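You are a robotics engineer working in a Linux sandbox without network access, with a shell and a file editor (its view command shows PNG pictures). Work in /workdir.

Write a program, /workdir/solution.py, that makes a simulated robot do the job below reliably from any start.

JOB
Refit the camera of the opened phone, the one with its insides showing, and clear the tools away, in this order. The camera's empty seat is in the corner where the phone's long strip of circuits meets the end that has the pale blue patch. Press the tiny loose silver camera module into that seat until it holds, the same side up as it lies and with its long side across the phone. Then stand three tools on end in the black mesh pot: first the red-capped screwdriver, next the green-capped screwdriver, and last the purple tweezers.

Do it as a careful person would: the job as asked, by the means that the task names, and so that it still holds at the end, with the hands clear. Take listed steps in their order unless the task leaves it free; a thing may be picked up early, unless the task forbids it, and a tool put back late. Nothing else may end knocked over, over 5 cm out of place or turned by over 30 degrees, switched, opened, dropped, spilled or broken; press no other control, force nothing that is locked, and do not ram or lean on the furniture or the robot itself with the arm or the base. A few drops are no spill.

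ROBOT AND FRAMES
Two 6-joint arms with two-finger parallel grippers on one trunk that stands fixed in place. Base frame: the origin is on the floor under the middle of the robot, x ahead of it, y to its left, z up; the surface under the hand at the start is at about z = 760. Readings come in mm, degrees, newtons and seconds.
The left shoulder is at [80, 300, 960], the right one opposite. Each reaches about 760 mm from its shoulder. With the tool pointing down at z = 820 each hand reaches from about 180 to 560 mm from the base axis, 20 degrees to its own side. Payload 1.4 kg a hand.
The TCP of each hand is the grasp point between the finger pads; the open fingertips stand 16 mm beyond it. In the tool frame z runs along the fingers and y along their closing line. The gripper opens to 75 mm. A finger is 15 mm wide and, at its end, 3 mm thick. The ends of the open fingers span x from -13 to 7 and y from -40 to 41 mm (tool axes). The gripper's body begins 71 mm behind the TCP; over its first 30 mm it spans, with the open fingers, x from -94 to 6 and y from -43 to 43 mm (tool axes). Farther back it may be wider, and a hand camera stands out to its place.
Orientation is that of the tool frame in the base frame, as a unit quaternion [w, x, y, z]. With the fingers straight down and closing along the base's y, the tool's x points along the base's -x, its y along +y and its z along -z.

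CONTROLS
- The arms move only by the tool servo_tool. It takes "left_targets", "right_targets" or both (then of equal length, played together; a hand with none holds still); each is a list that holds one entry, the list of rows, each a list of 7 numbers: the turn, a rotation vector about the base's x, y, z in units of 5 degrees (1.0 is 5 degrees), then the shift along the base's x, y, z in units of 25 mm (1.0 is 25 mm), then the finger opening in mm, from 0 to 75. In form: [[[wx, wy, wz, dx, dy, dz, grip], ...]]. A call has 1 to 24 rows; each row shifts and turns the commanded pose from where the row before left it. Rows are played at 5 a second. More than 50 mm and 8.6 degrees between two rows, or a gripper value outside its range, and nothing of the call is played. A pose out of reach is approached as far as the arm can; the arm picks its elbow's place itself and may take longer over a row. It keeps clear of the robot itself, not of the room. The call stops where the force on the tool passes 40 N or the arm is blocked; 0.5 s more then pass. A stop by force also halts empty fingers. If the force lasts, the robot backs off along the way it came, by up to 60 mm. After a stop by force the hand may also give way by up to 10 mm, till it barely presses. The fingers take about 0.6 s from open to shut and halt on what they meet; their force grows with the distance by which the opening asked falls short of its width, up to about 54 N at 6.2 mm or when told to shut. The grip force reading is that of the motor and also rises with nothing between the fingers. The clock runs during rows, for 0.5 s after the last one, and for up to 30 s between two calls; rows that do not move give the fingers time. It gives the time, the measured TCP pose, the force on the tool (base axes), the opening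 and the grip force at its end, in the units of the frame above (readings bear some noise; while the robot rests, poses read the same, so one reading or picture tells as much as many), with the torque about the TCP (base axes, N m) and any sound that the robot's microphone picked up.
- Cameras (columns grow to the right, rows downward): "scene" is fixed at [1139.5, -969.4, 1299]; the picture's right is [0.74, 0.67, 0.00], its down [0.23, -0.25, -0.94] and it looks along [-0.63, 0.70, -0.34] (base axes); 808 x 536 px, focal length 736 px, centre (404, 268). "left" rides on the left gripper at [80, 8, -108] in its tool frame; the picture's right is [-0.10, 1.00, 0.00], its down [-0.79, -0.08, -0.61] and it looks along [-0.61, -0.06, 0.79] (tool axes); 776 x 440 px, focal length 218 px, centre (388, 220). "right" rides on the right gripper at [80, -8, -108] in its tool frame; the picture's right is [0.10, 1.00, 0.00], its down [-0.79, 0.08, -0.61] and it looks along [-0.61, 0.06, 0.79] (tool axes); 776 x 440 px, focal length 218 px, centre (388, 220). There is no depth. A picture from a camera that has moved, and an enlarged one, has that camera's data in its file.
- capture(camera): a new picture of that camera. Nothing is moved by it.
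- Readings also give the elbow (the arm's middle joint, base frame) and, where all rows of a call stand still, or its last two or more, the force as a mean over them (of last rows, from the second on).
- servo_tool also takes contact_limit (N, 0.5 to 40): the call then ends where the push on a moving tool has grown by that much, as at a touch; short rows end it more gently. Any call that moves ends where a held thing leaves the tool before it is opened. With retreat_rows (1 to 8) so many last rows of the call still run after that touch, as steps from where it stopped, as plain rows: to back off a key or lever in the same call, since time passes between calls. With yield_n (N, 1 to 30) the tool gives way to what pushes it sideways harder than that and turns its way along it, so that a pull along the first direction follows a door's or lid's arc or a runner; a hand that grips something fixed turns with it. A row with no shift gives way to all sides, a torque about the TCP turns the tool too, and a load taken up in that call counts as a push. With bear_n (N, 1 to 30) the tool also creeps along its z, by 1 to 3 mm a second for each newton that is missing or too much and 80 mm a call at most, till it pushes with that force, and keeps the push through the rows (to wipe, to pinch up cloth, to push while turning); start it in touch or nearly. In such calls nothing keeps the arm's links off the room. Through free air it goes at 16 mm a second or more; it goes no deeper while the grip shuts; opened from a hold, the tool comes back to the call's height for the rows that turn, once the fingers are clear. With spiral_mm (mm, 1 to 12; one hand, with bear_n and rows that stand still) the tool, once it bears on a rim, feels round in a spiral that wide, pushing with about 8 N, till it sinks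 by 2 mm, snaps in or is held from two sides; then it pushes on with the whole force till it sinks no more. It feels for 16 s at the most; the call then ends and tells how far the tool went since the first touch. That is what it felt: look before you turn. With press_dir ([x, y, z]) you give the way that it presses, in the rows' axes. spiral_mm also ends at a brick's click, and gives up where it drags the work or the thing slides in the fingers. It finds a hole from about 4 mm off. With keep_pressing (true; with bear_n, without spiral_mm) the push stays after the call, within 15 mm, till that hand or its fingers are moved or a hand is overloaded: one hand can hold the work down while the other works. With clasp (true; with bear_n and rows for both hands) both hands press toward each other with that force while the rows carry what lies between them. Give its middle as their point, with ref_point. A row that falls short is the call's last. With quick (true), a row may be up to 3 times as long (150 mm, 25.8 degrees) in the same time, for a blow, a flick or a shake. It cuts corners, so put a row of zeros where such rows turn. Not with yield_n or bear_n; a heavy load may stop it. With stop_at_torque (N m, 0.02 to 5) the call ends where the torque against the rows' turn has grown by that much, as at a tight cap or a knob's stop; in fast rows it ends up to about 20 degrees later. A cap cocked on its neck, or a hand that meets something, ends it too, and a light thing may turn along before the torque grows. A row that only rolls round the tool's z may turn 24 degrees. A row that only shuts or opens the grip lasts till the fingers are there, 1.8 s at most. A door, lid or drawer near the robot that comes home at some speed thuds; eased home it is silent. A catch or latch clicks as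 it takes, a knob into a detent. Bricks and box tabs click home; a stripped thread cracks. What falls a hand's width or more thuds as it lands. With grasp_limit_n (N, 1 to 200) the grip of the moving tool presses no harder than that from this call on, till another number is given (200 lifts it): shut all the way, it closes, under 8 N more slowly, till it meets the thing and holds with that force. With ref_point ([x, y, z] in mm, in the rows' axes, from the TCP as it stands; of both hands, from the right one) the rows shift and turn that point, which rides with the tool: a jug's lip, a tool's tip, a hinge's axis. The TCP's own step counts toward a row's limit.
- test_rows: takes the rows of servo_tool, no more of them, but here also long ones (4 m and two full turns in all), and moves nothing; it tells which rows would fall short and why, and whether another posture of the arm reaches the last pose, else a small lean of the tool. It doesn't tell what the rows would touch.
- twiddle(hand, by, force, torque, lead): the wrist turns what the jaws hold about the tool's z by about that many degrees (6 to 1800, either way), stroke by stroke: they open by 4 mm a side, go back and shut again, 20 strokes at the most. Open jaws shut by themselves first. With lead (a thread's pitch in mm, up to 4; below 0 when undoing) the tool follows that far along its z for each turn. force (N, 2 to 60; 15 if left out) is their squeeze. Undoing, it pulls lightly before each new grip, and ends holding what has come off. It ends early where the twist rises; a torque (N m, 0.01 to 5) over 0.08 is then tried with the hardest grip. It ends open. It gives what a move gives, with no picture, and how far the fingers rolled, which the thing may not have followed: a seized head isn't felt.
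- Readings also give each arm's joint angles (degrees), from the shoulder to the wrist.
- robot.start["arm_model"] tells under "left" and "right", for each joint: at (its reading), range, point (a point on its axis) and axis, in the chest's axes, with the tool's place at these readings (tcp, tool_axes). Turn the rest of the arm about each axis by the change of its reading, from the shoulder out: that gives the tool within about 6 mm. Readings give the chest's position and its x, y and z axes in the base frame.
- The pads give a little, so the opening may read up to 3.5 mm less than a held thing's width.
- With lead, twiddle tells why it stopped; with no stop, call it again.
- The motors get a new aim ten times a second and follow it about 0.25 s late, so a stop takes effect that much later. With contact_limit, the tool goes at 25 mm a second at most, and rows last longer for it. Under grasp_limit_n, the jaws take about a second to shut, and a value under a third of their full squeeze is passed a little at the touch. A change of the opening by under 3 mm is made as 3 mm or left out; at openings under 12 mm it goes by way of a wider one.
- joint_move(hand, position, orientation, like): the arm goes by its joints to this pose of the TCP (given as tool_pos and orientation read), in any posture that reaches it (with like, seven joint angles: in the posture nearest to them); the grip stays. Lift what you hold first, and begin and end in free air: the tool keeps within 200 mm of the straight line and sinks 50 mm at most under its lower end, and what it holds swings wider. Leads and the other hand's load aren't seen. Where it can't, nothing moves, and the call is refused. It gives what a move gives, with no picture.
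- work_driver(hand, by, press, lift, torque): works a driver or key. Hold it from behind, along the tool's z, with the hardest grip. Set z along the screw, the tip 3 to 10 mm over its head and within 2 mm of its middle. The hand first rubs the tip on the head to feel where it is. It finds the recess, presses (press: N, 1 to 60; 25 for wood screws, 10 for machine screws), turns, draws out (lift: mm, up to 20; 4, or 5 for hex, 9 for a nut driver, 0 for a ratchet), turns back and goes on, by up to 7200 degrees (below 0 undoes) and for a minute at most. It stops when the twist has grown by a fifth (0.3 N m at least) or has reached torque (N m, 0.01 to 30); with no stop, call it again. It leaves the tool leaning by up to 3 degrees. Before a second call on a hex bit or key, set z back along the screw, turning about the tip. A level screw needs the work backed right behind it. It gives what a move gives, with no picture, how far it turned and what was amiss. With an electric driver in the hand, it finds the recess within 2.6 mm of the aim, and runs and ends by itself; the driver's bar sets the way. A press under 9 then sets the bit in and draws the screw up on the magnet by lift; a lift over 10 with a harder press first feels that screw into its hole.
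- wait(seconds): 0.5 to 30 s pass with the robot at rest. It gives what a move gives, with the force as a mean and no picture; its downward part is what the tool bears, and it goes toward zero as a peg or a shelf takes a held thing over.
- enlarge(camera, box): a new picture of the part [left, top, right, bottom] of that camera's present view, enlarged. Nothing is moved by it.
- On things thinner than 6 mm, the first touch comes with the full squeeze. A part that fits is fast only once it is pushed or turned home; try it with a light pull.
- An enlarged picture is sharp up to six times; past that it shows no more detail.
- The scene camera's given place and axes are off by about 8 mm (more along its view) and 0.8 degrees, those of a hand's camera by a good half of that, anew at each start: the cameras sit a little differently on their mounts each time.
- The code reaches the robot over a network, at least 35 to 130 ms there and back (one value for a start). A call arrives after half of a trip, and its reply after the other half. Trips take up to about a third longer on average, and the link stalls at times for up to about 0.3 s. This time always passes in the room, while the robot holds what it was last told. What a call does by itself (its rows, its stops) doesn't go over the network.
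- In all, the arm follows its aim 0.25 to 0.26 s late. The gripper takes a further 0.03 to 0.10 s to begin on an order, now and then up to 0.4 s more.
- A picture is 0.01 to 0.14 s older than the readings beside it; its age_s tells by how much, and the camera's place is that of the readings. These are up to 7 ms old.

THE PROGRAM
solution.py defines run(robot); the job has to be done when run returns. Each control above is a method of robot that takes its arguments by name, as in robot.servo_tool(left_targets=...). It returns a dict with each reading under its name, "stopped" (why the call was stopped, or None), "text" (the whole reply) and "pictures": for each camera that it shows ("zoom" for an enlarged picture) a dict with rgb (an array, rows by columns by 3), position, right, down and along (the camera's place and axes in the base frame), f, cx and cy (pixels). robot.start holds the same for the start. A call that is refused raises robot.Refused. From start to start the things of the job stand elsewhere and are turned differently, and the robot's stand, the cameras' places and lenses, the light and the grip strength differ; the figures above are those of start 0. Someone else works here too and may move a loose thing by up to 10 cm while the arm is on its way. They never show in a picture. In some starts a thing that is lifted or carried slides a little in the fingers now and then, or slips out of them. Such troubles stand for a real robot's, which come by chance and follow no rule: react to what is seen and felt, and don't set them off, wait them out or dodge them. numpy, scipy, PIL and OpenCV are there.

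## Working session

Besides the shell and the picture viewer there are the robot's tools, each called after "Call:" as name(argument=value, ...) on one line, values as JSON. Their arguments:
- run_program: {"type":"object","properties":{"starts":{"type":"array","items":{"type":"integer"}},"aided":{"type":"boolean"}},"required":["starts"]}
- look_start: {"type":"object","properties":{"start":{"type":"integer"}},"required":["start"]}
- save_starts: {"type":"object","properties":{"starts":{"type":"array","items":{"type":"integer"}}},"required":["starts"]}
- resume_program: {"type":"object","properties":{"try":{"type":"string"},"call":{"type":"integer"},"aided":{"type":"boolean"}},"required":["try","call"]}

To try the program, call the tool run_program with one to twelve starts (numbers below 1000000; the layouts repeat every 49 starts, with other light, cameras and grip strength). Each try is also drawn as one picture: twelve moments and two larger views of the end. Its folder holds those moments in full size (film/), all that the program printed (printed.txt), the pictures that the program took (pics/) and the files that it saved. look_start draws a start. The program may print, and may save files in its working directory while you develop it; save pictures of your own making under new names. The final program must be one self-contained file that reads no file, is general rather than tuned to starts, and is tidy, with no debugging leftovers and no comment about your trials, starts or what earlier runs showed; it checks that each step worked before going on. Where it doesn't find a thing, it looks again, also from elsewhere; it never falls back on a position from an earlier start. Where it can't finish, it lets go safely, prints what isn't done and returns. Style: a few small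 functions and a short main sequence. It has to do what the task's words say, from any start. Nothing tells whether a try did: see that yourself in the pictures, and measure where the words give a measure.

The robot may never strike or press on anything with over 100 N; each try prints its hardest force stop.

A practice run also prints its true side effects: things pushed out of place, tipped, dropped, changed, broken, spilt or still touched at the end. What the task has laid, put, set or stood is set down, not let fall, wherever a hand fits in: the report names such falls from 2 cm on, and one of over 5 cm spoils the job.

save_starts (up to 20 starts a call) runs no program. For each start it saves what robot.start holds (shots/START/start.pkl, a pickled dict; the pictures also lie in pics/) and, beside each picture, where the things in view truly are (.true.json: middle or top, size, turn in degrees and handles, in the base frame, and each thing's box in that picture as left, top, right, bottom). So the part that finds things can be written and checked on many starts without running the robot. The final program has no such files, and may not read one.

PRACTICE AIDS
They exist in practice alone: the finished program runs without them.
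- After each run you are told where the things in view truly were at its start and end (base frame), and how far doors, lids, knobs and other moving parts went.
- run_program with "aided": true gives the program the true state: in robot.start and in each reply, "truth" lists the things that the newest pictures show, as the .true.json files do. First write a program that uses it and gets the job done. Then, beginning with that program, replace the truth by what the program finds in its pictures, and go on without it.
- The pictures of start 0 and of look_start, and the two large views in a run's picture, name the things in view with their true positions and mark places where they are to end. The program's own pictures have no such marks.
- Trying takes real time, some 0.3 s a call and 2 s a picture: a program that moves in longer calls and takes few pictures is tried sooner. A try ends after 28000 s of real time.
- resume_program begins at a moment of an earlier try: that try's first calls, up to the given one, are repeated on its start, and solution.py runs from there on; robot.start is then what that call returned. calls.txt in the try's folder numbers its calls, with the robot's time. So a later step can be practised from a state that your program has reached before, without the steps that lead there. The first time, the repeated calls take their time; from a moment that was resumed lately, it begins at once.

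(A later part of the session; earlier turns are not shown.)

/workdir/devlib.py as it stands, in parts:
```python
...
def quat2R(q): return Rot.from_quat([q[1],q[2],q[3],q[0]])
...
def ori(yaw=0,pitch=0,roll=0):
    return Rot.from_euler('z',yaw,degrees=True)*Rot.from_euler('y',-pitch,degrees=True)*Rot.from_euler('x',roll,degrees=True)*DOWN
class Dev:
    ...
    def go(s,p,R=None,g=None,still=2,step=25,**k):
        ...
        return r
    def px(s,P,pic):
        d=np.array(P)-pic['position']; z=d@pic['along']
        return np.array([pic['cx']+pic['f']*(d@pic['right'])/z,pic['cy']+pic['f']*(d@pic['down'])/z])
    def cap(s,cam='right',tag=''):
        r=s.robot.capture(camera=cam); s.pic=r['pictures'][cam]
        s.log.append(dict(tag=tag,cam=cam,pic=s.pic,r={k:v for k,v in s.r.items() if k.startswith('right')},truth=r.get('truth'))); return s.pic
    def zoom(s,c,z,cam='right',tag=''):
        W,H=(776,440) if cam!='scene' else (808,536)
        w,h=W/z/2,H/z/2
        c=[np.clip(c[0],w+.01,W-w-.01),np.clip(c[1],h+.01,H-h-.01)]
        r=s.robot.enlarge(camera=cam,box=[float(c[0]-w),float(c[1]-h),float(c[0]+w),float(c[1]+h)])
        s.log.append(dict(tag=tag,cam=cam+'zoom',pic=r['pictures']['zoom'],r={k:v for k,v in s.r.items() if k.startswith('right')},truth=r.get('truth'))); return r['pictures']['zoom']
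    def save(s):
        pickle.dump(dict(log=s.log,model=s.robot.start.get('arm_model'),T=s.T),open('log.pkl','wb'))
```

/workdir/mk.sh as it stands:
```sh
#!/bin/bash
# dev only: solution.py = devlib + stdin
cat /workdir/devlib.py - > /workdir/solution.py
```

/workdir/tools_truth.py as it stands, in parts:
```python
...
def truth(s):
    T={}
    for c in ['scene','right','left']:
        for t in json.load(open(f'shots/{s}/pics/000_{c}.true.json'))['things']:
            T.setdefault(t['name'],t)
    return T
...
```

View /workdir/tmp/a.png

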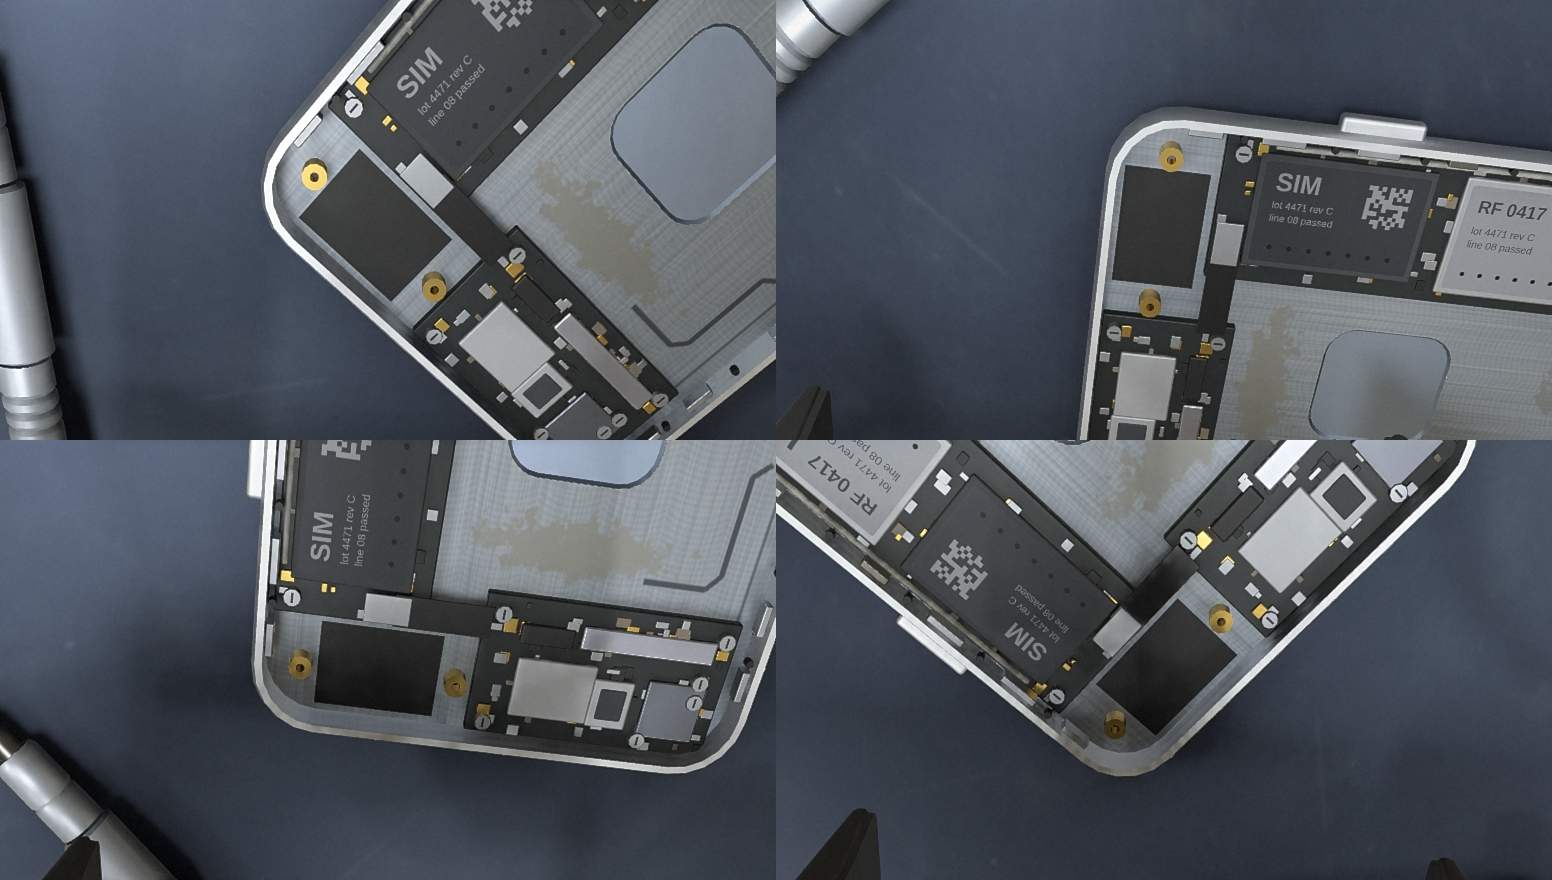

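View /workdir/tmp/b.png

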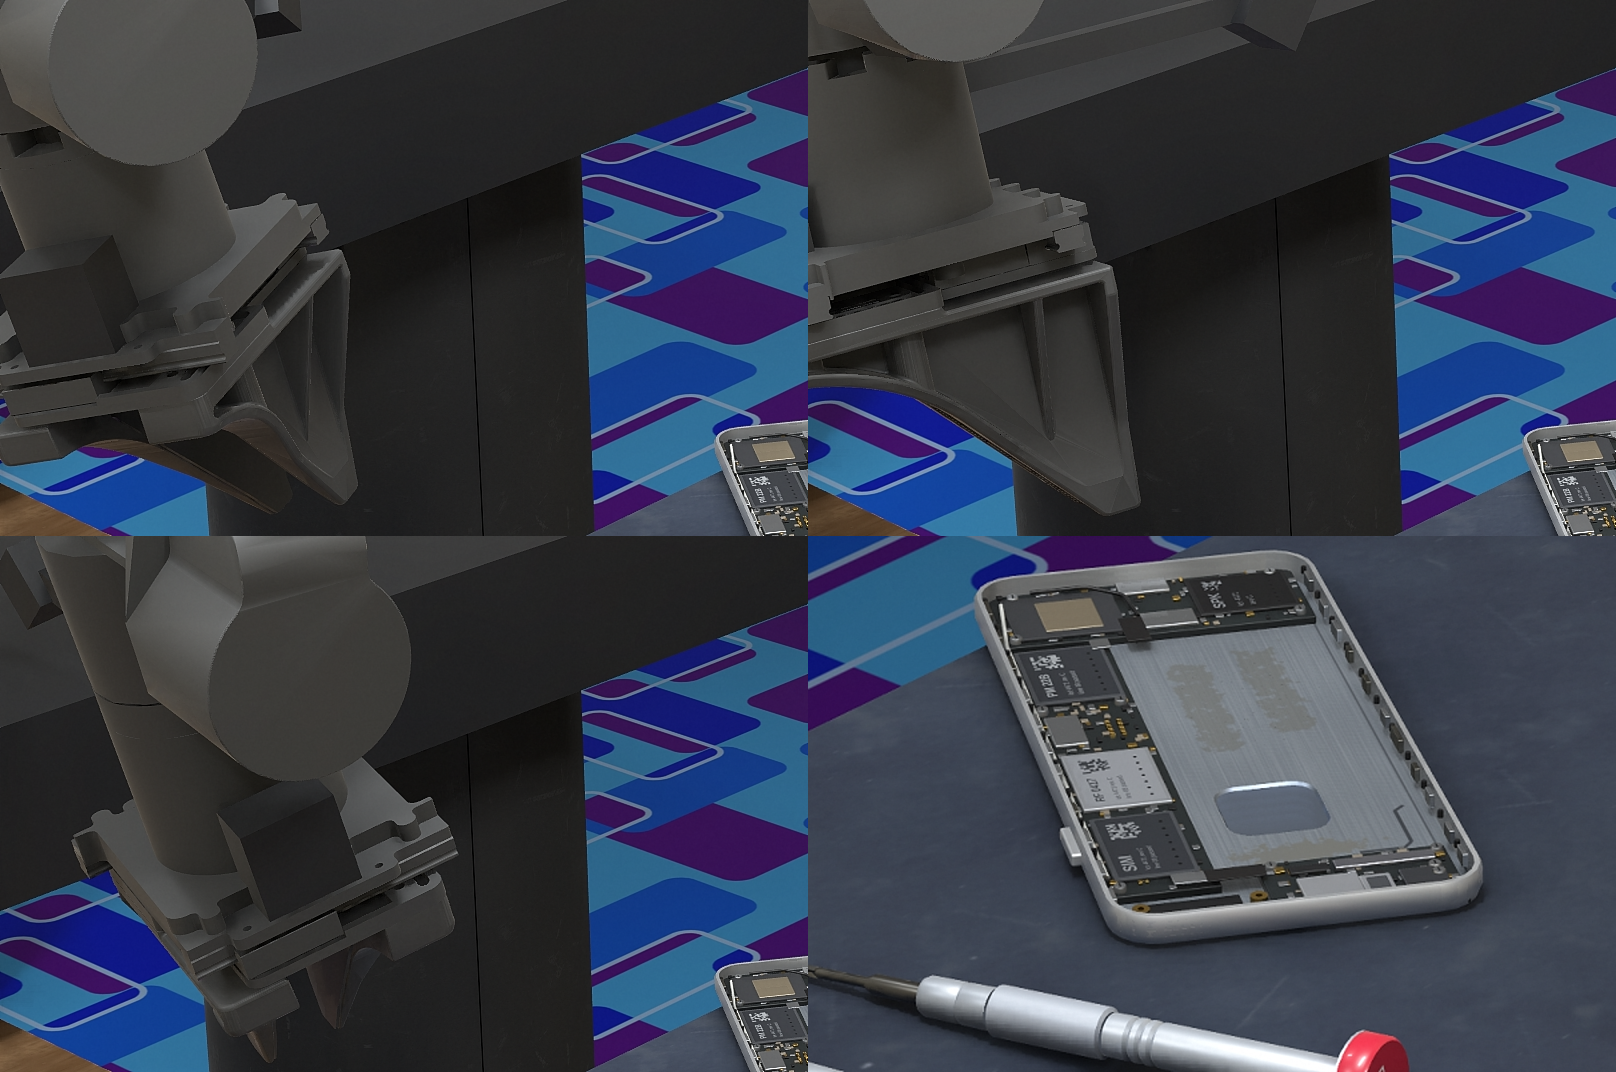

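```bash
cd /workdir
cat > kin.py <<'E'
import numpy as np, pickle
from scipy.spatial.transform import Rotation as Rot
def fk(model,q,chest=(0,0,959.9)):
    R=np.array(model['tool_axes']).T; p=np.array(model['tcp'],float)
    for i in range(6,-1,-1):
        a=np.array(model['axis'][i]); 
        if not a.any(): continue
        M=Rot.from_rotvec(a/np.linalg.norm(a)*np.radians(q[i]-model['at'][i])).as_matrix(); o=np.array(model['point'][i])
        p=o+M@(p-o); R=M@R
    return p+chest,R
def ik(p,R):
    """p (...,3), R (...,3,3) -> joints (...,6) degrees; nan if out of reach"""
    W=p-R@np.array([44.,0,166.4])-np.array([60,-300,960.])
    q1=np.arctan2(W[...,1],W[...,0]); o=np.zeros_like(q1)
    e=np.stack([np.cos(q1),np.sin(q1),o],-1); n=np.stack([-np.sin(q1),np.cos(q1),o],-1)
    z=R[...,2]; x=R[...,0]
    ze=(z*e).sum(-1); zn=(z*n).sum(-1); beta=np.arctan2(ze,-z[...,2])
    r=np.hypot(W[...,0],W[...,1])-20-74*np.sin(beta); h=W[...,2]+74*np.cos(beta)
    L1,L2=264.0,252.3; D=np.hypot(r,h)
    with np.errstate(invalid='ignore'):
        bend=np.arccos((D*D-L1*L1-L2*L2)/(2*L1*L2))
    up=np.arctan2(h,r)+np.arctan2(L2*np.sin(bend),L1+L2*np.cos(bend))
    q2=90-np.degrees(up); q4=np.degrees(bend)+13.75
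    q5=179.9-q2-q4-np.degrees(beta)
    q6=90-np.degrees(np.arcsin(np.clip(zn,-1,1)))
    a=e*np.cos(beta)[...,None]+np.array([0,0,1.])*np.sin(beta)[...,None]
    q7=np.degrees(np.arctan2((np.cross(-a,x)*z).sum(-1),-(a*x).sum(-1)))
    return np.stack([np.degrees(q1),q2,q4,q5,q6,q7],-1)
LO=np.array([-148,-88,2,-88,2,-118.]);HI=np.array([173,118,175,88,178,118.])
if __name__=='__main__':
    np.set_printoptions(precision=1,suppress=True)
    D=pickle.load(open('runs/006_start0/log.pkl','rb'))
    for l in D['log'][::3]:
        r=l['r']; q=r['right_orientation']; R=Rot.from_quat([*q[1:],q[0]]).as_matrix(); p=np.array(r['right_tool_pos'])
        p2,R2=fk(D['model']['right'],r['right_joint angles'])
        print(p2-p,Rot.from_matrix(R2@R.T).as_rotvec(degrees=True),ik(p,R)-np.delete(r['right_joint angles'],2))
    for s in range(0,49,4):
        st=pickle.load(open(f'shots/{s}/start.pkl','rb'))
        pic=st['pictures']['right']; q=st['right_orientation']; R=Rot.from_quat([*q[1:],q[0]]).as_matrix()
        print(s,st['chest position'],R.T@(pic['position']-st['right_tool_pos']),np.round(R.T@pic['along'],2).tolist(),np.round(R.T@pic['right'],2).tolist(),pic['f'],pic['rgb'].shape,st['pictures']['scene']['f'],st['pictures']['scene']['rgb'].shape)
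E
python3 kin.py
```

```text
[ 0.4 -0.1  0.2] [-0.1 -0.1  0. ] [-0.   0.  -0.  -0.  -0.1 -0. ]
[ 0.  -0.2  0.1] [0.1 0.  0. ] [ 0.  -0.   0.  -0.1  0.1  0.1]
[-0.2  0.1 -0.1] [ 0.   0.1 -0. ] [-0.  -0.   0.  -0.1  0.  -0.1]
[0.6 0.2 0.2] [-0.  -0.1  0.1] [-0.  -0.   0.1 -0.  -0.   0.1]
[0.5 0.  0.5] [ 0.  -0.1  0.1] [ 0.   0.   0.1 -0.1  0.   0.1]
[-0.2 -0.3 -0.5] [-0.1  0.1 -0. ] [ 0.  -0.1  0.  -0.1 -0.1 -0. ]
[ 0.  -0.3  0. ] [ 0. -0. -0.] [ 0.   0.  -0.  -0.1  0.   0. ]
[0.3 0.4 0.3] [-0.  -0.1  0.1] [-0.1  0.1 -0.  -0.1 -0.  -0.1]
[ 0.3  0.1 -0.1] [ 0.1 -0.1  0. ] [ 0.  -0.   0.  -0.   0.1  0. ]
0 [0.0, -0.0, 959.9] [  80.2   -8.7 -108.2] [-0.61, 0.06, 0.79] [0.1, 1.0, 0.0] 218.2 (440, 776, 3) 736.3 (536, 808, 3)
4 [0.0, 0.1, 960.2] [  80.6   -8.2 -107.9] [-0.61, 0.06, 0.79] [0.1, 1.0, 0.0] 218.2 (440, 776, 3) 736.3 (536, 808, 3)
8 [-0.1, 0.0, 959.8] [  78.6   -7.8 -108.3] [-0.61, 0.06, 0.79] [0.1, 1.0, -0.0] 218.2 (440, 776, 3) 736.3 (536, 808, 3)
12 [0.0, -0.2, 960.0] [  80.8   -7.7 -107.7] [-0.61, 0.06, 0.79] [0.1, 1.0, 0.0] 218.2 (440, 776, 3) 736.3 (536, 808, 3)
16 [0.1, 0.1, 960.0] [  78.9   -7.  -107.9] [-0.61, 0.06, 0.79] [0.1, 1.0, -0.0] 218.2 (440, 776, 3) 736.3 (536, 808, 3)
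20 [0.0, 0.2, 960.3] [  80.1   -7.  -107.7] [-0.61, 0.06, 0.79] [0.1, 1.0, -0.0] 218.2 (440, 776, 3) 734.8 (536, 808, 3)
24 [0.0, 0.1, 960.0] [  79.7   -6.8 -107.9] [-0.61, 0.06, 0.79] [0.1, 1.0, -0.0] 218.2 (440, 776, 3) 736.3 (536, 808, 3)
28 [0.1, 0.2, 960.1] [  79.2   -7.  -107.9] [-0.61, 0.06, 0.79] [0.1, 1.0, -0.0] 218.2 (440, 776, 3) 736.3 (536, 808, 3)
32 [-0.2, 0.2, 960.0] [  77.3   -7.2 -105.5] [-0.61, 0.06, 0.79] [0.1, 1.0, -0.0] 218.2 (440, 776, 3) 736.3 (536, 808, 3)
36 [-0.0, 0.2, 959.9] [  79.7   -6.3 -107.8] [-0.61, 0.06, 0.79] [0.1, 1.0, 0.0] 218.2 (440, 776, 3) 736.3 (536, 808, 3)
40 [-0.0, 0.1, 959.9] [  79.5   -8.9 -108.1] [-0.61, 0.06, 0.79] [0.1, 1.0, -0.0] 218.2 (440, 776, 3) 736.3 (536, 808, 3)
44 [-0.1, 0.1, 960.1] [  80.2   -8.7 -108.1] [-0.61, 0.06, 0.79] [0.1, 1.0, -0.0] 218.2 (440, 776, 3) 736.3 (536, 808, 3)
48 [-0.0, 0.0, 959.9] [  79.8   -7.  -108. ] [-0.61, 0.06, 0.79] [0.1, 1.0, 0.0] 218.2 (440, 776, 3) 736.3 (536, 808, 3)
```

```bash
cd /workdir; python3 - <<'E'
s=open('kin.py').read().split("if __name__")[0]
d=open('devlib.py').read()
d=d.replace("    def px(s,P,pic):","""    def jgo(s,p,R,g=None):
        q0=ik(s.p,s.R.as_matrix()); q1=ik(np.array(p,float),R.as_matrix())
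        if not (np.all(q1>LO+3) and np.all(q1<HI-3)): print('unreachable',p,q1); return None
        g=s.g if g is None else g
        n=int(max(np.abs(q1-q0).max()/4.5,np.linalg.norm(p-s.p)/25,np.linalg.norm((R*s.R.inv()).as_rotvec(degrees=True))/6))+1
        rows=[]; pp,RR=s.p,s.R
        for k in range(1,n+1):
            a,B=fk(s.robot.start['arm_model']['right'],np.insert(q0+(q1-q0)*k/n,2,0)); B=Rot.from_matrix(B)
            if k==n: a,B=np.array(p,float),R
            rows.append([*((B*RR.inv()).as_rotvec(degrees=True)/5),*((a-pp)/25),g]); pp,RR=a,B
        rows+=[[0]*6+[g]]*2
        for i in range(0,len(rows),24):
            r=s.robot.servo_tool(right_targets=[[list(map(float,x)) for x in rows[i:i+24]]])
        s.p=np.array(p,float);s.R=R;s.g=g;s.r=r
        if r['stopped']: print('STOP',r['stopped'])
        return r
    def px(s,P,pic):""")
d=d.replace("r={k:v for k,v in s.r.items() if k.startswith('right')}","cmd=(s.p,s.R.as_matrix()),r={k:v for k,v in s.r.items() if k.startswith('right')}")
open('devlib.py','w').write(s+d)
E
./mk.sh <<'E'
def run(robot):
    d=Dev(robot); rng=np.random.default_rng(1)
    d.cap()
    n=0
    while n<36:
        p=rng.uniform([300,-380,890],[560,-130,980]); R=ori(0,rng.uniform(-10,50),rng.uniform(-20,20))*Rot.from_euler('z',rng.choice([0,1,1])*rng.uniform(-100,100),degrees=True)
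        q=ik(p,R.as_matrix())
        if not (np.all(q>LO+5) and np.all(q<HI-5)): continue
        if (p+R.apply([80,0,-108]))[2]<900: continue
        d.jgo(p,R); d.cap(); n+=1
    for p,R in [([500,-300,960],ori(0,70)),([520,-300,960],ori(10,85)),([400,-300,930],ori(0,0))]:
        d.jgo(np.array(p),R); d.cap()
    # integrator test
    d.go([400,-300,850],ori(0))
    for tgt in [[400,-300,850],[401,-300,850],[401,-298,850],[400,-298,851],[400,-299,848]]:
        for k in range(14):
            e=np.array(tgt)-d.r['right_tool_pos']; w=ori(0)*quat2R(d.r['right_orientation']).inv()
            print(e,end=' ')
            if np.linalg.norm(e)<.35: break
            rows=[[*w.as_rotvec(degrees=True)/5,*e/25,75]]
            d.r=robot.servo_tool(right_targets=[[list(map(float,x)) for x in rows]])
        print(d.r['clock'])
    for g in [75,40,20,10,0]:
        d.go(d.p,g=g,still=4); d.cap(tag='g%d'%g); d.zoom([388,200],4 if g<50 else 3,tag='g%d'%g)
    d.save()
E
```

```text
(no output)
```

Call:
run_program(starts=[0,3,11], aided=true)

```text
start 0: the program ran to its end; ended at 202 s after 148 calls; force stops 0; side effects: none; picture: runs/007_start0/film.png
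truly, at the start (base frame, mm): opened phone middle [419.0, -161.0, 763.0], turned 144.0 degrees; red-capped screwdriver middle [478.0, -267.0, 766.0], turned 87.0 degrees; pen pot middle [624.0, -197.0, 809.0], turned 109.0 degrees; green-capped screwdriver middle [482.0, -310.0, 766.0], turned 87.0 degrees; purple tweezers middle [478.0, -373.0, 764.0], turned -171.0 degrees; steel pry card middle [463.0, -310.0, 760.0], turned -138.0 degrees; purple tweezers leg middle [481.0, -375.0, 764.0], turned to -0.0 degrees (shut 0.0, open 1.0); heating plate switch middle [463.0, -418.0, 780.0], turned to -11.0 degrees (shut -11.0, open 11.0); green swivel cap middle [543.0, -302.0, 770.0], turned to -2.9 degrees (shut 0.0, open 360.0); red swivel cap middle [539.0, -259.0, 770.0], turned to -2.9 degrees (shut 0.0, open 360.0); steel tweezers leg middle [548.0, -329.0, 763.0], turned to -0.0 degrees (shut 0.0, open 1.0); steel tweezers middle [543.0, -325.0, 763.0], turned -154.0 degrees; camera module middle [540.0, -170.0, 761.0], turned -82.0 degrees; tape roll middle [616.0, -370.0, 770.0], turned -160.0 degrees; heating plate dial middle [464.0, -541.0, 788.0], turned to 0.0 degrees (shut 0.0, open 240.0); white phone middle [506.0, 79.0, 765.0], turned -85.0 degrees
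truly, at the end (base frame, mm): opened phone middle [419.0, -161.0, 763.0], turned 144.0 degrees; red-capped screwdriver middle [478.0, -267.0, 766.0], turned 87.0 degrees; pen pot middle [624.0, -197.0, 809.0], turned 109.0 degrees; green-capped screwdriver middle [482.0, -310.0, 766.0], turned 87.0 degrees; purple tweezers middle [478.0, -373.0, 764.0], turned -171.0 degrees; steel pry card middle [463.0, -310.0, 760.0], turned -138.0 degrees; opened phone side key middle [429.0, -215.0, 764.0], slid to -0.0 (shut 0.0, open 1.0); purple tweezers leg middle [481.0, -375.0, 764.0], turned to -0.0 degrees (shut 0.0, open 1.0); heating plate switch middle [463.0, -418.0, 780.0], turned to -11.0 degrees (shut -11.0, open 11.0); green swivel cap middle [543.0, -302.0, 770.0], turned to -2.9 degrees (shut 0.0, open 360.0); red swivel cap middle [539.0, -259.0, 770.0], turned to -2.9 degrees (shut 0.0, open 360.0); steel tweezers leg middle [548.0, -329.0, 763.0], turned to -0.0 degrees (shut 0.0, open 1.0); steel tweezers middle [543.0, -325.0, 763.0], turned -154.0 degrees; camera module middle [540.0, -170.0, 761.0], turned -82.0 degrees; tape roll middle [616.0, -370.0, 770.0], turned -160.0 degrees; bubble wrap middle [632.0, -366.0, 761.0], its own corners [[583.0, -314.0, 761.0], [577.0, -410.0, 761.0], [680.0, -418.0, 761.0], [687.0, -322.0, 761.0]], 100% lying open
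truly, parts that move: purple tweezers leg turns from 0 (shut) to 1 (open) degrees: -0 at the start, -0 to -0 on the way, -0 at the end; heating plate switch turns from -11 (shut) to 11 (open) degrees: -11 at the start, -11 to -11 on the way, -11 at the end; green swivel cap turns from 0 (shut) to 360 (open) degrees: -2.9 at the start, -2.9 to -2.9 on the way, -2.9 at the end; red swivel cap turns from 0 (shut) to 360 (open) degrees: -2.9 at the start, -2.9 to -2.9 on the way, -2.9 at the end; steel tweezers leg turns from 0 (shut) to 1 (open) degrees: -0 at the start, -0 to -0 on the way, -0 at the end; heating plate dial turns from 0 (shut) to 240 (open) degrees: 0 at the start, 0 to 0 on the way, 0 at the end; opened phone side key slides from 0 (shut) to 1 (open) mm: -0 at the start, -0 to -0 on the way, -0 at the end; white phone side key slides from 0 (shut) to 1 (open) mm: -0 at the start, -0 to -0 on the way, -0 at the end
cmd [ 400. -300.  850.] got [401.3, -302.0, 855.1] rot err [ 0.34 -0.57 -0.23] [-0.1, -1.3, 1.3] None 74.9 [-0.4, 29.3, 0.0, 96.5, 53.6, 89.7, -0.1]
[-1.3  2.  -5.1] [ 1.1 -0.1  1.8] [ 1.5 -0.1  1.7] [ 0.8 -0.5  0.6] [ 0.7 -0.4  0.5] [-0.4  0.  -0.4] [-1.8  0.7  0. ] [ 0.4  0.1 -0.2] [ 0.  -0.4 -0.2] [ 0.  -0.1 -0.1] 159.0
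[ 1.  -0.1 -0.1] [-0.4 -0.1  0.2] [ 1.4 -0.2  0. ] [ 0.6  0.1 -0.1] [0.7 0.  0. ] [-1.2  0.1 -1. ] [-1.4 -0.1 -1. ] [-0.8  0.2 -0.8] [-0.5 -0.1 -0.5] [-0.4 -0.1 -0.4] [0.3 0.  0.1] 166.9
[0.3 2.  0.1] [0.6 0.9 0.6] [0.6 0.3 0.4] [0.7 0.3 0.5] [ 0.5 -0.2  0.5] [ 0.1 -0.3  0.5] [ 0.1 -0.3  0.5] [ 0.1 -0.4  0.4] [-0.5 -0.2  0.6] [-0.5 -0.3  0.6] [-0.2 -0.1  0.6] [1.5 0.  0.4] [0.4 0.  0.2] [0.5 0.3 0.2] 178.1
[-0.5  0.1  1.2] [-0.3  0.   1. ] [-1.3  0.6 -0.1] [ 0.  -0.2 -0.4] [ 0.1 -0.2 -0.5] [-0.9 -0.7  0.2] [ 0.3  0.1 -0.2] [ 0.6  0.7 -1.1] [-0.6  0.   0. ] [-0.7 -0.5 -0.1] [ 1.5 -0.2 -0.5] [-0.9  0.3 -1.5] [-1.2  0.3 -1.3] [-1.5 -0.5 -0.7] 189.4
[ 1.2 -1.3 -1.2] [-0.2 -0.3 -0.9] [-0.3 -0.3  0. ] [ 0.  -0.1  0. ] 191.8
cmd [ 400. -300.  850.] got [400.0, -298.9, 847.9] rot err [ 0.   -0.23  0.23] [-1.1, 0.6, -0.4] None 74.9 [0.2, 30.0, 0.0, 97.2, 52.6, 90.0, -0.1]
cmd [ 400. -300.  850.] got [399.8, -299.2, 847.9] rot err [0.   0.   0.23] [-1.8, 0.8, -0.5] None 40.0 [0.2, 30.0, 0.0, 97.2, 52.8, 90.0, 0.0]
cmd [ 400. -300.  850.] got [399.9, -299.0, 847.9] rot err [ 0.11 -0.11  0.23] [0.4, 0.8, -0.3] None 19.8 [0.1, 30.0, 0.0, 97.2, 52.7, 89.9, -0.1]
cmd [ 400. -300.  850.] got [399.2, -298.8, 847.2] rot err [ 0.11 -0.11  0.23] [2.3, 0.5, 1.4] None 9.9 [0.2, 30.0, 0.0, 97.4, 52.6, 89.9, 0.0]
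cmd [ 400. -300.  850.] got [399.1, -298.9, 846.7] rot err [0.11 0.11 0.23] [-0.6, 0.3, 0.3] None 0.0 [0.2, 30.1, 0.0, 97.3, 52.7, 89.9, 0.0]

start 3: the program ran to its end; ended at 202 s after 155 calls; force stops 0; side effects: none; picture: runs/007_start3/film.png
truly, at the start (base frame, mm): opened phone middle [477.0, -140.0, 763.0], turned 21.0 degrees; red-capped screwdriver middle [528.0, -267.0, 766.0], turned 87.0 degrees; pen pot middle [666.0, -122.0, 809.0], turned 70.0 degrees; green-capped screwdriver middle [532.0, -310.0, 766.0], turned 87.0 degrees; purple tweezers middle [653.0, -313.0, 766.0], turned 39.0 degrees; steel pry card middle [513.0, -310.0, 760.0], turned -138.0 degrees; heating plate switch middle [513.0, -418.0, 780.0], turned to -11.0 degrees (shut -11.0, open 11.0); opened phone side key middle [426.0, -119.0, 764.0], slid to -0.0 (shut 0.0, open 1.0); green swivel cap middle [593.0, -302.0, 770.0], turned to -2.9 degrees (shut 0.0, open 360.0); red swivel cap middle [589.0, -259.0, 770.0], turned to -2.9 degrees (shut 0.0, open 360.0); steel tweezers leg middle [598.0, -329.0, 763.0], turned to -0.0 degrees (shut 0.0, open 1.0); steel tweezers middle [593.0, -325.0, 763.0], turned -154.0 degrees; camera module middle [590.0, -170.0, 761.0], turned -82.0 degrees; purple tweezers leg middle [649.0, -313.0, 766.0], turned to -0.0 degrees (shut 0.0, open 1.0); heating plate dial middle [514.0, -541.0, 788.0], turned to 0.0 degrees (shut 0.0, open 240.0); used phone battery middle [450.0, -555.0, 762.0], turned -94.0 degrees
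truly, at the end (base frame, mm): opened phone middle [477.0, -140.0, 763.0], turned 21.0 degrees; red-capped screwdriver middle [528.0, -267.0, 766.0], turned 87.0 degrees; pen pot middle [666.0, -122.0, 809.0], turned 70.0 degrees; green-capped screwdriver middle [532.0, -310.0, 766.0], turned 87.0 degrees; purple tweezers middle [653.0, -313.0, 766.0], turned 39.0 degrees; steel pry card middle [513.0, -310.0, 760.0], turned -138.0 degrees; heating plate switch middle [513.0, -418.0, 780.0], turned to -11.0 degrees (shut -11.0, open 11.0); opened phone side key middle [426.0, -119.0, 764.0], slid to -0.0 (shut 0.0, open 1.0); red swivel cap middle [589.0, -259.0, 770.0], turned to -2.9 degrees (shut 0.0, open 360.0); green swivel cap middle [593.0, -302.0, 770.0], turned to -2.9 degrees (shut 0.0, open 360.0); steel tweezers leg middle [598.0, -329.0, 763.0], turned to -0.0 degrees (shut 0.0, open 1.0); steel tweezers middle [593.0, -325.0, 763.0], turned -154.0 degrees; camera module middle [590.0, -170.0, 761.0], turned -82.0 degrees; purple tweezers leg middle [649.0, -313.0, 766.0], turned to -0.0 degrees (shut 0.0, open 1.0); used phone battery middle [450.0, -555.0, 762.0], turned -94.0 degrees; heating plate dial middle [514.0, -541.0, 788.0], turned to 0.0 degrees (shut 0.0, open 240.0)
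truly, parts that move: heating plate switch turns from -11 (shut) to 11 (open) degrees: -11 at the start, -11 to -11 on the way, -11 at the end; opened phone side key slides from 0 (shut) to 1 (open) mm: -0 at the start, -0 to -0 on the way, -0 at the end; green swivel cap turns from 0 (shut) to 360 (open) degrees: -2.9 at the start, -2.9 to -2.9 on the way, -2.9 at the end; red swivel cap turns from 0 (shut) to 360 (open) degrees: -2.9 at the start, -2.9 to -2.9 on the way, -2.9 at the end; steel tweezers leg turns from 0 (shut) to 1 (open) degrees: -0 at the start, -0 to -0 on the way, -0 at the end; purple tweezers leg turns from 0 (shut) to 1 (open) degrees: -0 at the start, -0 to -0 on the way, -0 at the end; heating plate dial turns from 0 (shut) to 240 (open) degrees: 0 at the start, 0 to 0 on the way, 0 at the end; white phone side key slides from 0 (shut) to 1 (open) mm: -0 at the start, -0 to -0 on the way, -0 at the end
cmd [ 400. -300.  850.] got [399.6, -300.5, 854.9] rot err [ 0.23 -0.46  0.11] [0.3, -0.2, 1.2] None 75.0 [-0.2, 29.0, 0.0, 97.0, 53.5, 89.8, -0.2]
[ 0.4  0.5 -4.9] [ 0.1  0.4 -0.5] [1.3 0.6 1.8] [ 0.9 -0.8  1.5] [-0.9 -0.5  1.5] [0.3 0.  1.2] [0.1 0.5 0.9] [-0.4  0.6  1.3] [-0.6  0.1 -0.1] [ 1.5 -0.1 -0.5] [ 0.5 -0.1 -0.2] [ 0.4 -0.1 -0.3] [ 0.7 -0.4 -0.1] [ 0.3  0.1 -0.3] 160.1
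[ 1.1 -0.1 -0.4] [-1.9  0.  -2.9] [-3.4 -0.2 -2.5] [-0.9  0.6 -0.9] [ 0.4 -0.3  0.2] [ 1.8 -0.1  1.5] [ 2.3 -0.1  1.4] [ 1.  -0.1  1.7] [ 0.8 -0.1  1.3] [-1.7 -0.1 -1.1] [-2.2  0.  -1. ] [ 1.8 -0.2  1.9] [1.6 0.2 1.4] [0.2 0.1 0.5] 170.9
[0.2 2.1 0.4] [-0.4  1.1 -0.3] [-0.5  0.4 -0.1] [-0.5 -0.3 -0.1] [-0.4  0.6 -0.1] [-0.6 -0.8  0. ] [-0.7 -0.8  0. ] [-0.7 -0.3 -0.1] [1.  0.1 0.1] [1.  0.1 0.1] [ 0.8 -0.1  0.1] [0.9 0.  0.1] [0.  0.3 0.1] 180.3
[-1.   0.3  1.1] [ 0.3 -0.1  0.6] [ 0.2 -0.1  0.5] [-0.1  0.   0.3] 182.6
[-0.1 -1.  -2.7] [-2.9  0.5 -1.7] [-0.8 -0.3 -1. ] [-0.5 -0.6 -0.8] [ 1.1  0.1 -0.9] [-1.1 -0.1 -0.5] [ 0.5 -0.1 -0.6] [ 0.7  0.1 -0.5] [-0.4  0.  -0.3] [ 0.1 -0.2 -0.4] [ 0.4  0.1 -0.2] [-0.1  0.5  0.3] [-1.   0.2  0. ] [-0.7 -0.4  0.4] 193.4
cmd [ 400. -300.  850.] got [399.1, -298.9, 846.2] rot err [0.11 0.23 0.11] [2.2, 0.5, 0.0] None 75.0 [0.2, 30.4, 0.0, 97.1, 52.9, 89.9, 0.1]
cmd [ 400. -300.  850.] got [398.7, -298.5, 844.9] rot err [-0.11  0.23  0.23] [4.3, -0.9, -0.5] None 40.1 [0.3, 30.4, 0.0, 97.5, 52.4, 90.1, 0.1]
cmd [ 400. -300.  850.] got [397.6, -298.5, 844.8] rot err [-0.11  0.46 -0.11] [-0.1, 0.1, -0.8] None 19.9 [0.2, 30.4, 0.0, 97.5, 52.7, 90.1, 0.3]
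cmd [ 400. -300.  850.] got [397.8, -298.6, 844.8] rot err [ 0.    0.46 -0.11] [1.1, -0.9, -0.1] None 10.1 [0.2, 30.4, 0.0, 97.5, 52.6, 90.0, 0.3]
cmd [ 400. -300.  850.] got [397.9, -298.7, 844.8] rot err [ 0.    0.46 -0.11] [2.9, 0.0, 0.1] None 0.0 [0.2, 30.4, 0.0, 97.5, 52.6, 90.0, 0.3]

start 11: the program ran to its end; ended at 186 s after 134 calls; force stops 0; side effects: none; picture: runs/007_start11/film.png
truly, at the start (base frame, mm): opened phone middle [387.0, -155.0, 763.0], turned 0.0 degrees; red-capped screwdriver middle [378.0, -317.0, 766.0], turned 87.0 degrees; pen pot middle [542.0, -241.0, 809.0], turned -39.0 degrees; green-capped screwdriver middle [382.0, -360.0, 766.0], turned 87.0 degrees; purple tweezers middle [373.0, -416.0, 764.0], turned 180.0 degrees; red swivel cap middle [439.0, -309.0, 770.0], turned to -2.9 degrees (shut 0.0, open 360.0); green swivel cap middle [443.0, -352.0, 770.0], turned to -2.9 degrees (shut 0.0, open 360.0); steel pry card middle [363.0, -360.0, 760.0], turned -138.0 degrees; steel tweezers middle [443.0, -375.0, 763.0], turned -154.0 degrees; steel tweezers leg middle [448.0, -379.0, 763.0], turned to -0.0 degrees (shut 0.0, open 1.0); camera module middle [440.0, -220.0, 761.0], turned -82.0 degrees; purple tweezers leg middle [375.0, -419.0, 764.0], turned to -0.0 degrees (shut 0.0, open 1.0); heating plate switch middle [363.0, -468.0, 780.0], turned to -11.0 degrees (shut -11.0, open 11.0); tape roll middle [516.0, -420.0, 770.0], turned -160.0 degrees; bubble wrap middle [532.0, -416.0, 761.0], its own corners [[483.0, -364.0, 761.0], [477.0, -460.0, 761.0], [580.0, -468.0, 761.0], [587.0, -372.0, 761.0]], 100% lying open; cracked black phone middle [405.0, -54.0, 764.0], turned -88.0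 degrees
truly, at the end (base frame, mm): opened phone middle [387.0, -155.0, 763.0], turned 0.0 degrees; red-capped screwdriver middle [378.0, -317.0, 766.0], turned 87.0 degrees; pen pot middle [543.0, -242.0, 809.0], turned -38.0 degrees; green-capped screwdriver middle [382.0, -360.0, 766.0], turned 87.0 degrees; purple tweezers middle [373.0, -416.0, 764.0], turned 180.0 degrees; red swivel cap middle [439.0, -309.0, 770.0], turned to -2.9 degrees (shut 0.0, open 360.0); green swivel cap middle [443.0, -352.0, 770.0], turned to -2.9 degrees (shut 0.0, open 360.0); steel pry card middle [363.0, -360.0, 760.0], turned -138.0 degrees; camera module middle [440.0, -220.0, 761.0], turned -82.0 degrees; steel tweezers middle [443.0, -375.0, 763.0], turned -154.0 degrees; steel tweezers leg middle [448.0, -379.0, 763.0], turned to -0.0 degrees (shut 0.0, open 1.0); purple tweezers leg middle [375.0, -419.0, 764.0], turned to -0.0 degrees (shut 0.0, open 1.0); heating plate switch middle [363.0, -468.0, 780.0], turned to -11.0 degrees (shut -11.0, open 11.0); tape roll middle [516.0, -420.0, 770.0], turned -160.0 degrees; bubble wrap middle [532.0, -416.0, 761.0], its own corners [[483.0, -364.0, 761.0], [477.0, -460.0, 761.0], [580.0, -468.0, 761.0], [587.0, -372.0, 761.0]], 100% lying open; cracked black phone side key middle [442.0, -89.0, 764.0], slid to -0.0 (shut 0.0, open 1.0)
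truly, parts that move: red swivel cap turns from 0 (shut) to 360 (open) degrees: -2.9 at the start, -2.9 to -2.9 on the way, -2.9 at the end; green swivel cap turns from 0 (shut) to 360 (open) degrees: -2.9 at the start, -2.9 to -2.9 on the way, -2.9 at the end; steel tweezers leg turns from 0 (shut) to 1 (open) degrees: -0 at the start, -0 to -0 on the way, -0 at the end; purple tweezers leg turns from 0 (shut) to 1 (open) degrees: -0 at the start, -0 to -0 on the way, -0 at the end; heating plate switch turns from -11 (shut) to 11 (open) degrees: -11 at the start, -11 to -11 on the way, -11 at the end; white phone side key slides from 0 (shut) to 1 (open) mm: -0 at the start, -0 to -0 on the way, -0 at the end; cracked black phone side key slides from 0 (shut) to 1 (open) mm: -0 at the start, -0 to -0 on the way, -0 at the end; opened phone side key slides from 0 (shut) to 1 (open) mm: -0 at the start, -0 to -0 on the way, -0 at the end
cmd [ 400. -300.  850.] got [399.9, -300.6, 855.7] rot err [ 0.23 -0.8  -0.11] [0.5, -0.4, 2.0] None 75.0 [-0.2, 28.7, 0.0, 97.2, 53.3, 89.8, 0.0]
[ 0.1  0.6 -5.7] [ 2.9 -0.2  2.6] [ 0.4 -0.5  1.5] [-0.4 -0.3  1.4] [-0.4 -0.2  1.3] [-0.4 -0.2  1.3] [-0.1 -0.1  1.1] [-0.7  0.   0.5] [ 2.1  0.3 -0.8] [ 1.2 -0.2 -0.5] [ 0.3 -0.5 -0.6] [-1.7  0.3 -0.9] [-1.1  0.2 -0.1] [-0.9  0.5 -0.1] 160.0
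[ 0.   0.2 -0.2] 160.0
[ 0.   2.2 -0.2] [ 2.3  1.6 -0.4] [ 1.2 -0.1 -0.8] [ 0.5  0.1 -1.2] [ 0.   0.  -0.7] [-0.1  0.   0. ] 163.9
[-1.1  0.   1. ] [-1.4  0.1  0.9] [-1.4 -0.2  1.2] [-1.2 -0.1  1.2] [ 1.  -0.5  2.1] [ 2.4 -0.4  2.1] [-0.8  0.2 -1.3] [-0.6 -0.1 -1.2] [-0.7 -0.2 -1.2] [-0.4 -0.3 -0.7] [-0.4 -0.3 -0.8] [-0.5  0.7 -0.6] [ 1.1 -0.3  0.9] [1.5 0.2 0.7] 174.6
[-0.3 -0.7 -4.2] [-3.5 -0.6 -3.4] [-1.  -0.4 -0.8] [ 0.2  0.2 -0.1] 176.9
cmd [ 400. -300.  850.] got [399.8, -298.9, 847.9] rot err [ 0.11  0.11 -0.34] [-0.9, -0.3, 1.2] None 75.0 [0.1, 30.2, 0.0, 97.0, 52.9, 89.9, 0.4]
cmd [ 400. -300.  850.] got [398.8, -299.2, 846.3] rot err [0.11 0.23 0.11] [0.8, 0.9, 1.5] None 40.1 [0.1, 30.2, 0.0, 97.4, 52.6, 89.9, 0.0]
cmd [ 400. -300.  850.] got [398.7, -298.8, 846.3] rot err [0.11 0.23 0.11] [0.3, 0.3, 0.7] None 19.9 [0.2, 30.2, 0.0, 97.4, 52.7, 89.9, 0.1]
cmd [ 400. -300.  850.] got [398.6, -299.1, 846.3] rot err [0.11 0.34 0.11] [-0.1, -0.4, 1.7] None 10.1 [0.1, 30.2, 0.0, 97.4, 52.7, 89.9, 0.0]
cmd [ 400. -300.  850.] got [398.5, -298.8, 846.2] rot err [0.11 0.34 0.11] [0.7, 0.2, 0.9] None 0.0 [0.2, 30.2, 0.0, 97.4, 52.7, 89.9, 0.1]
```

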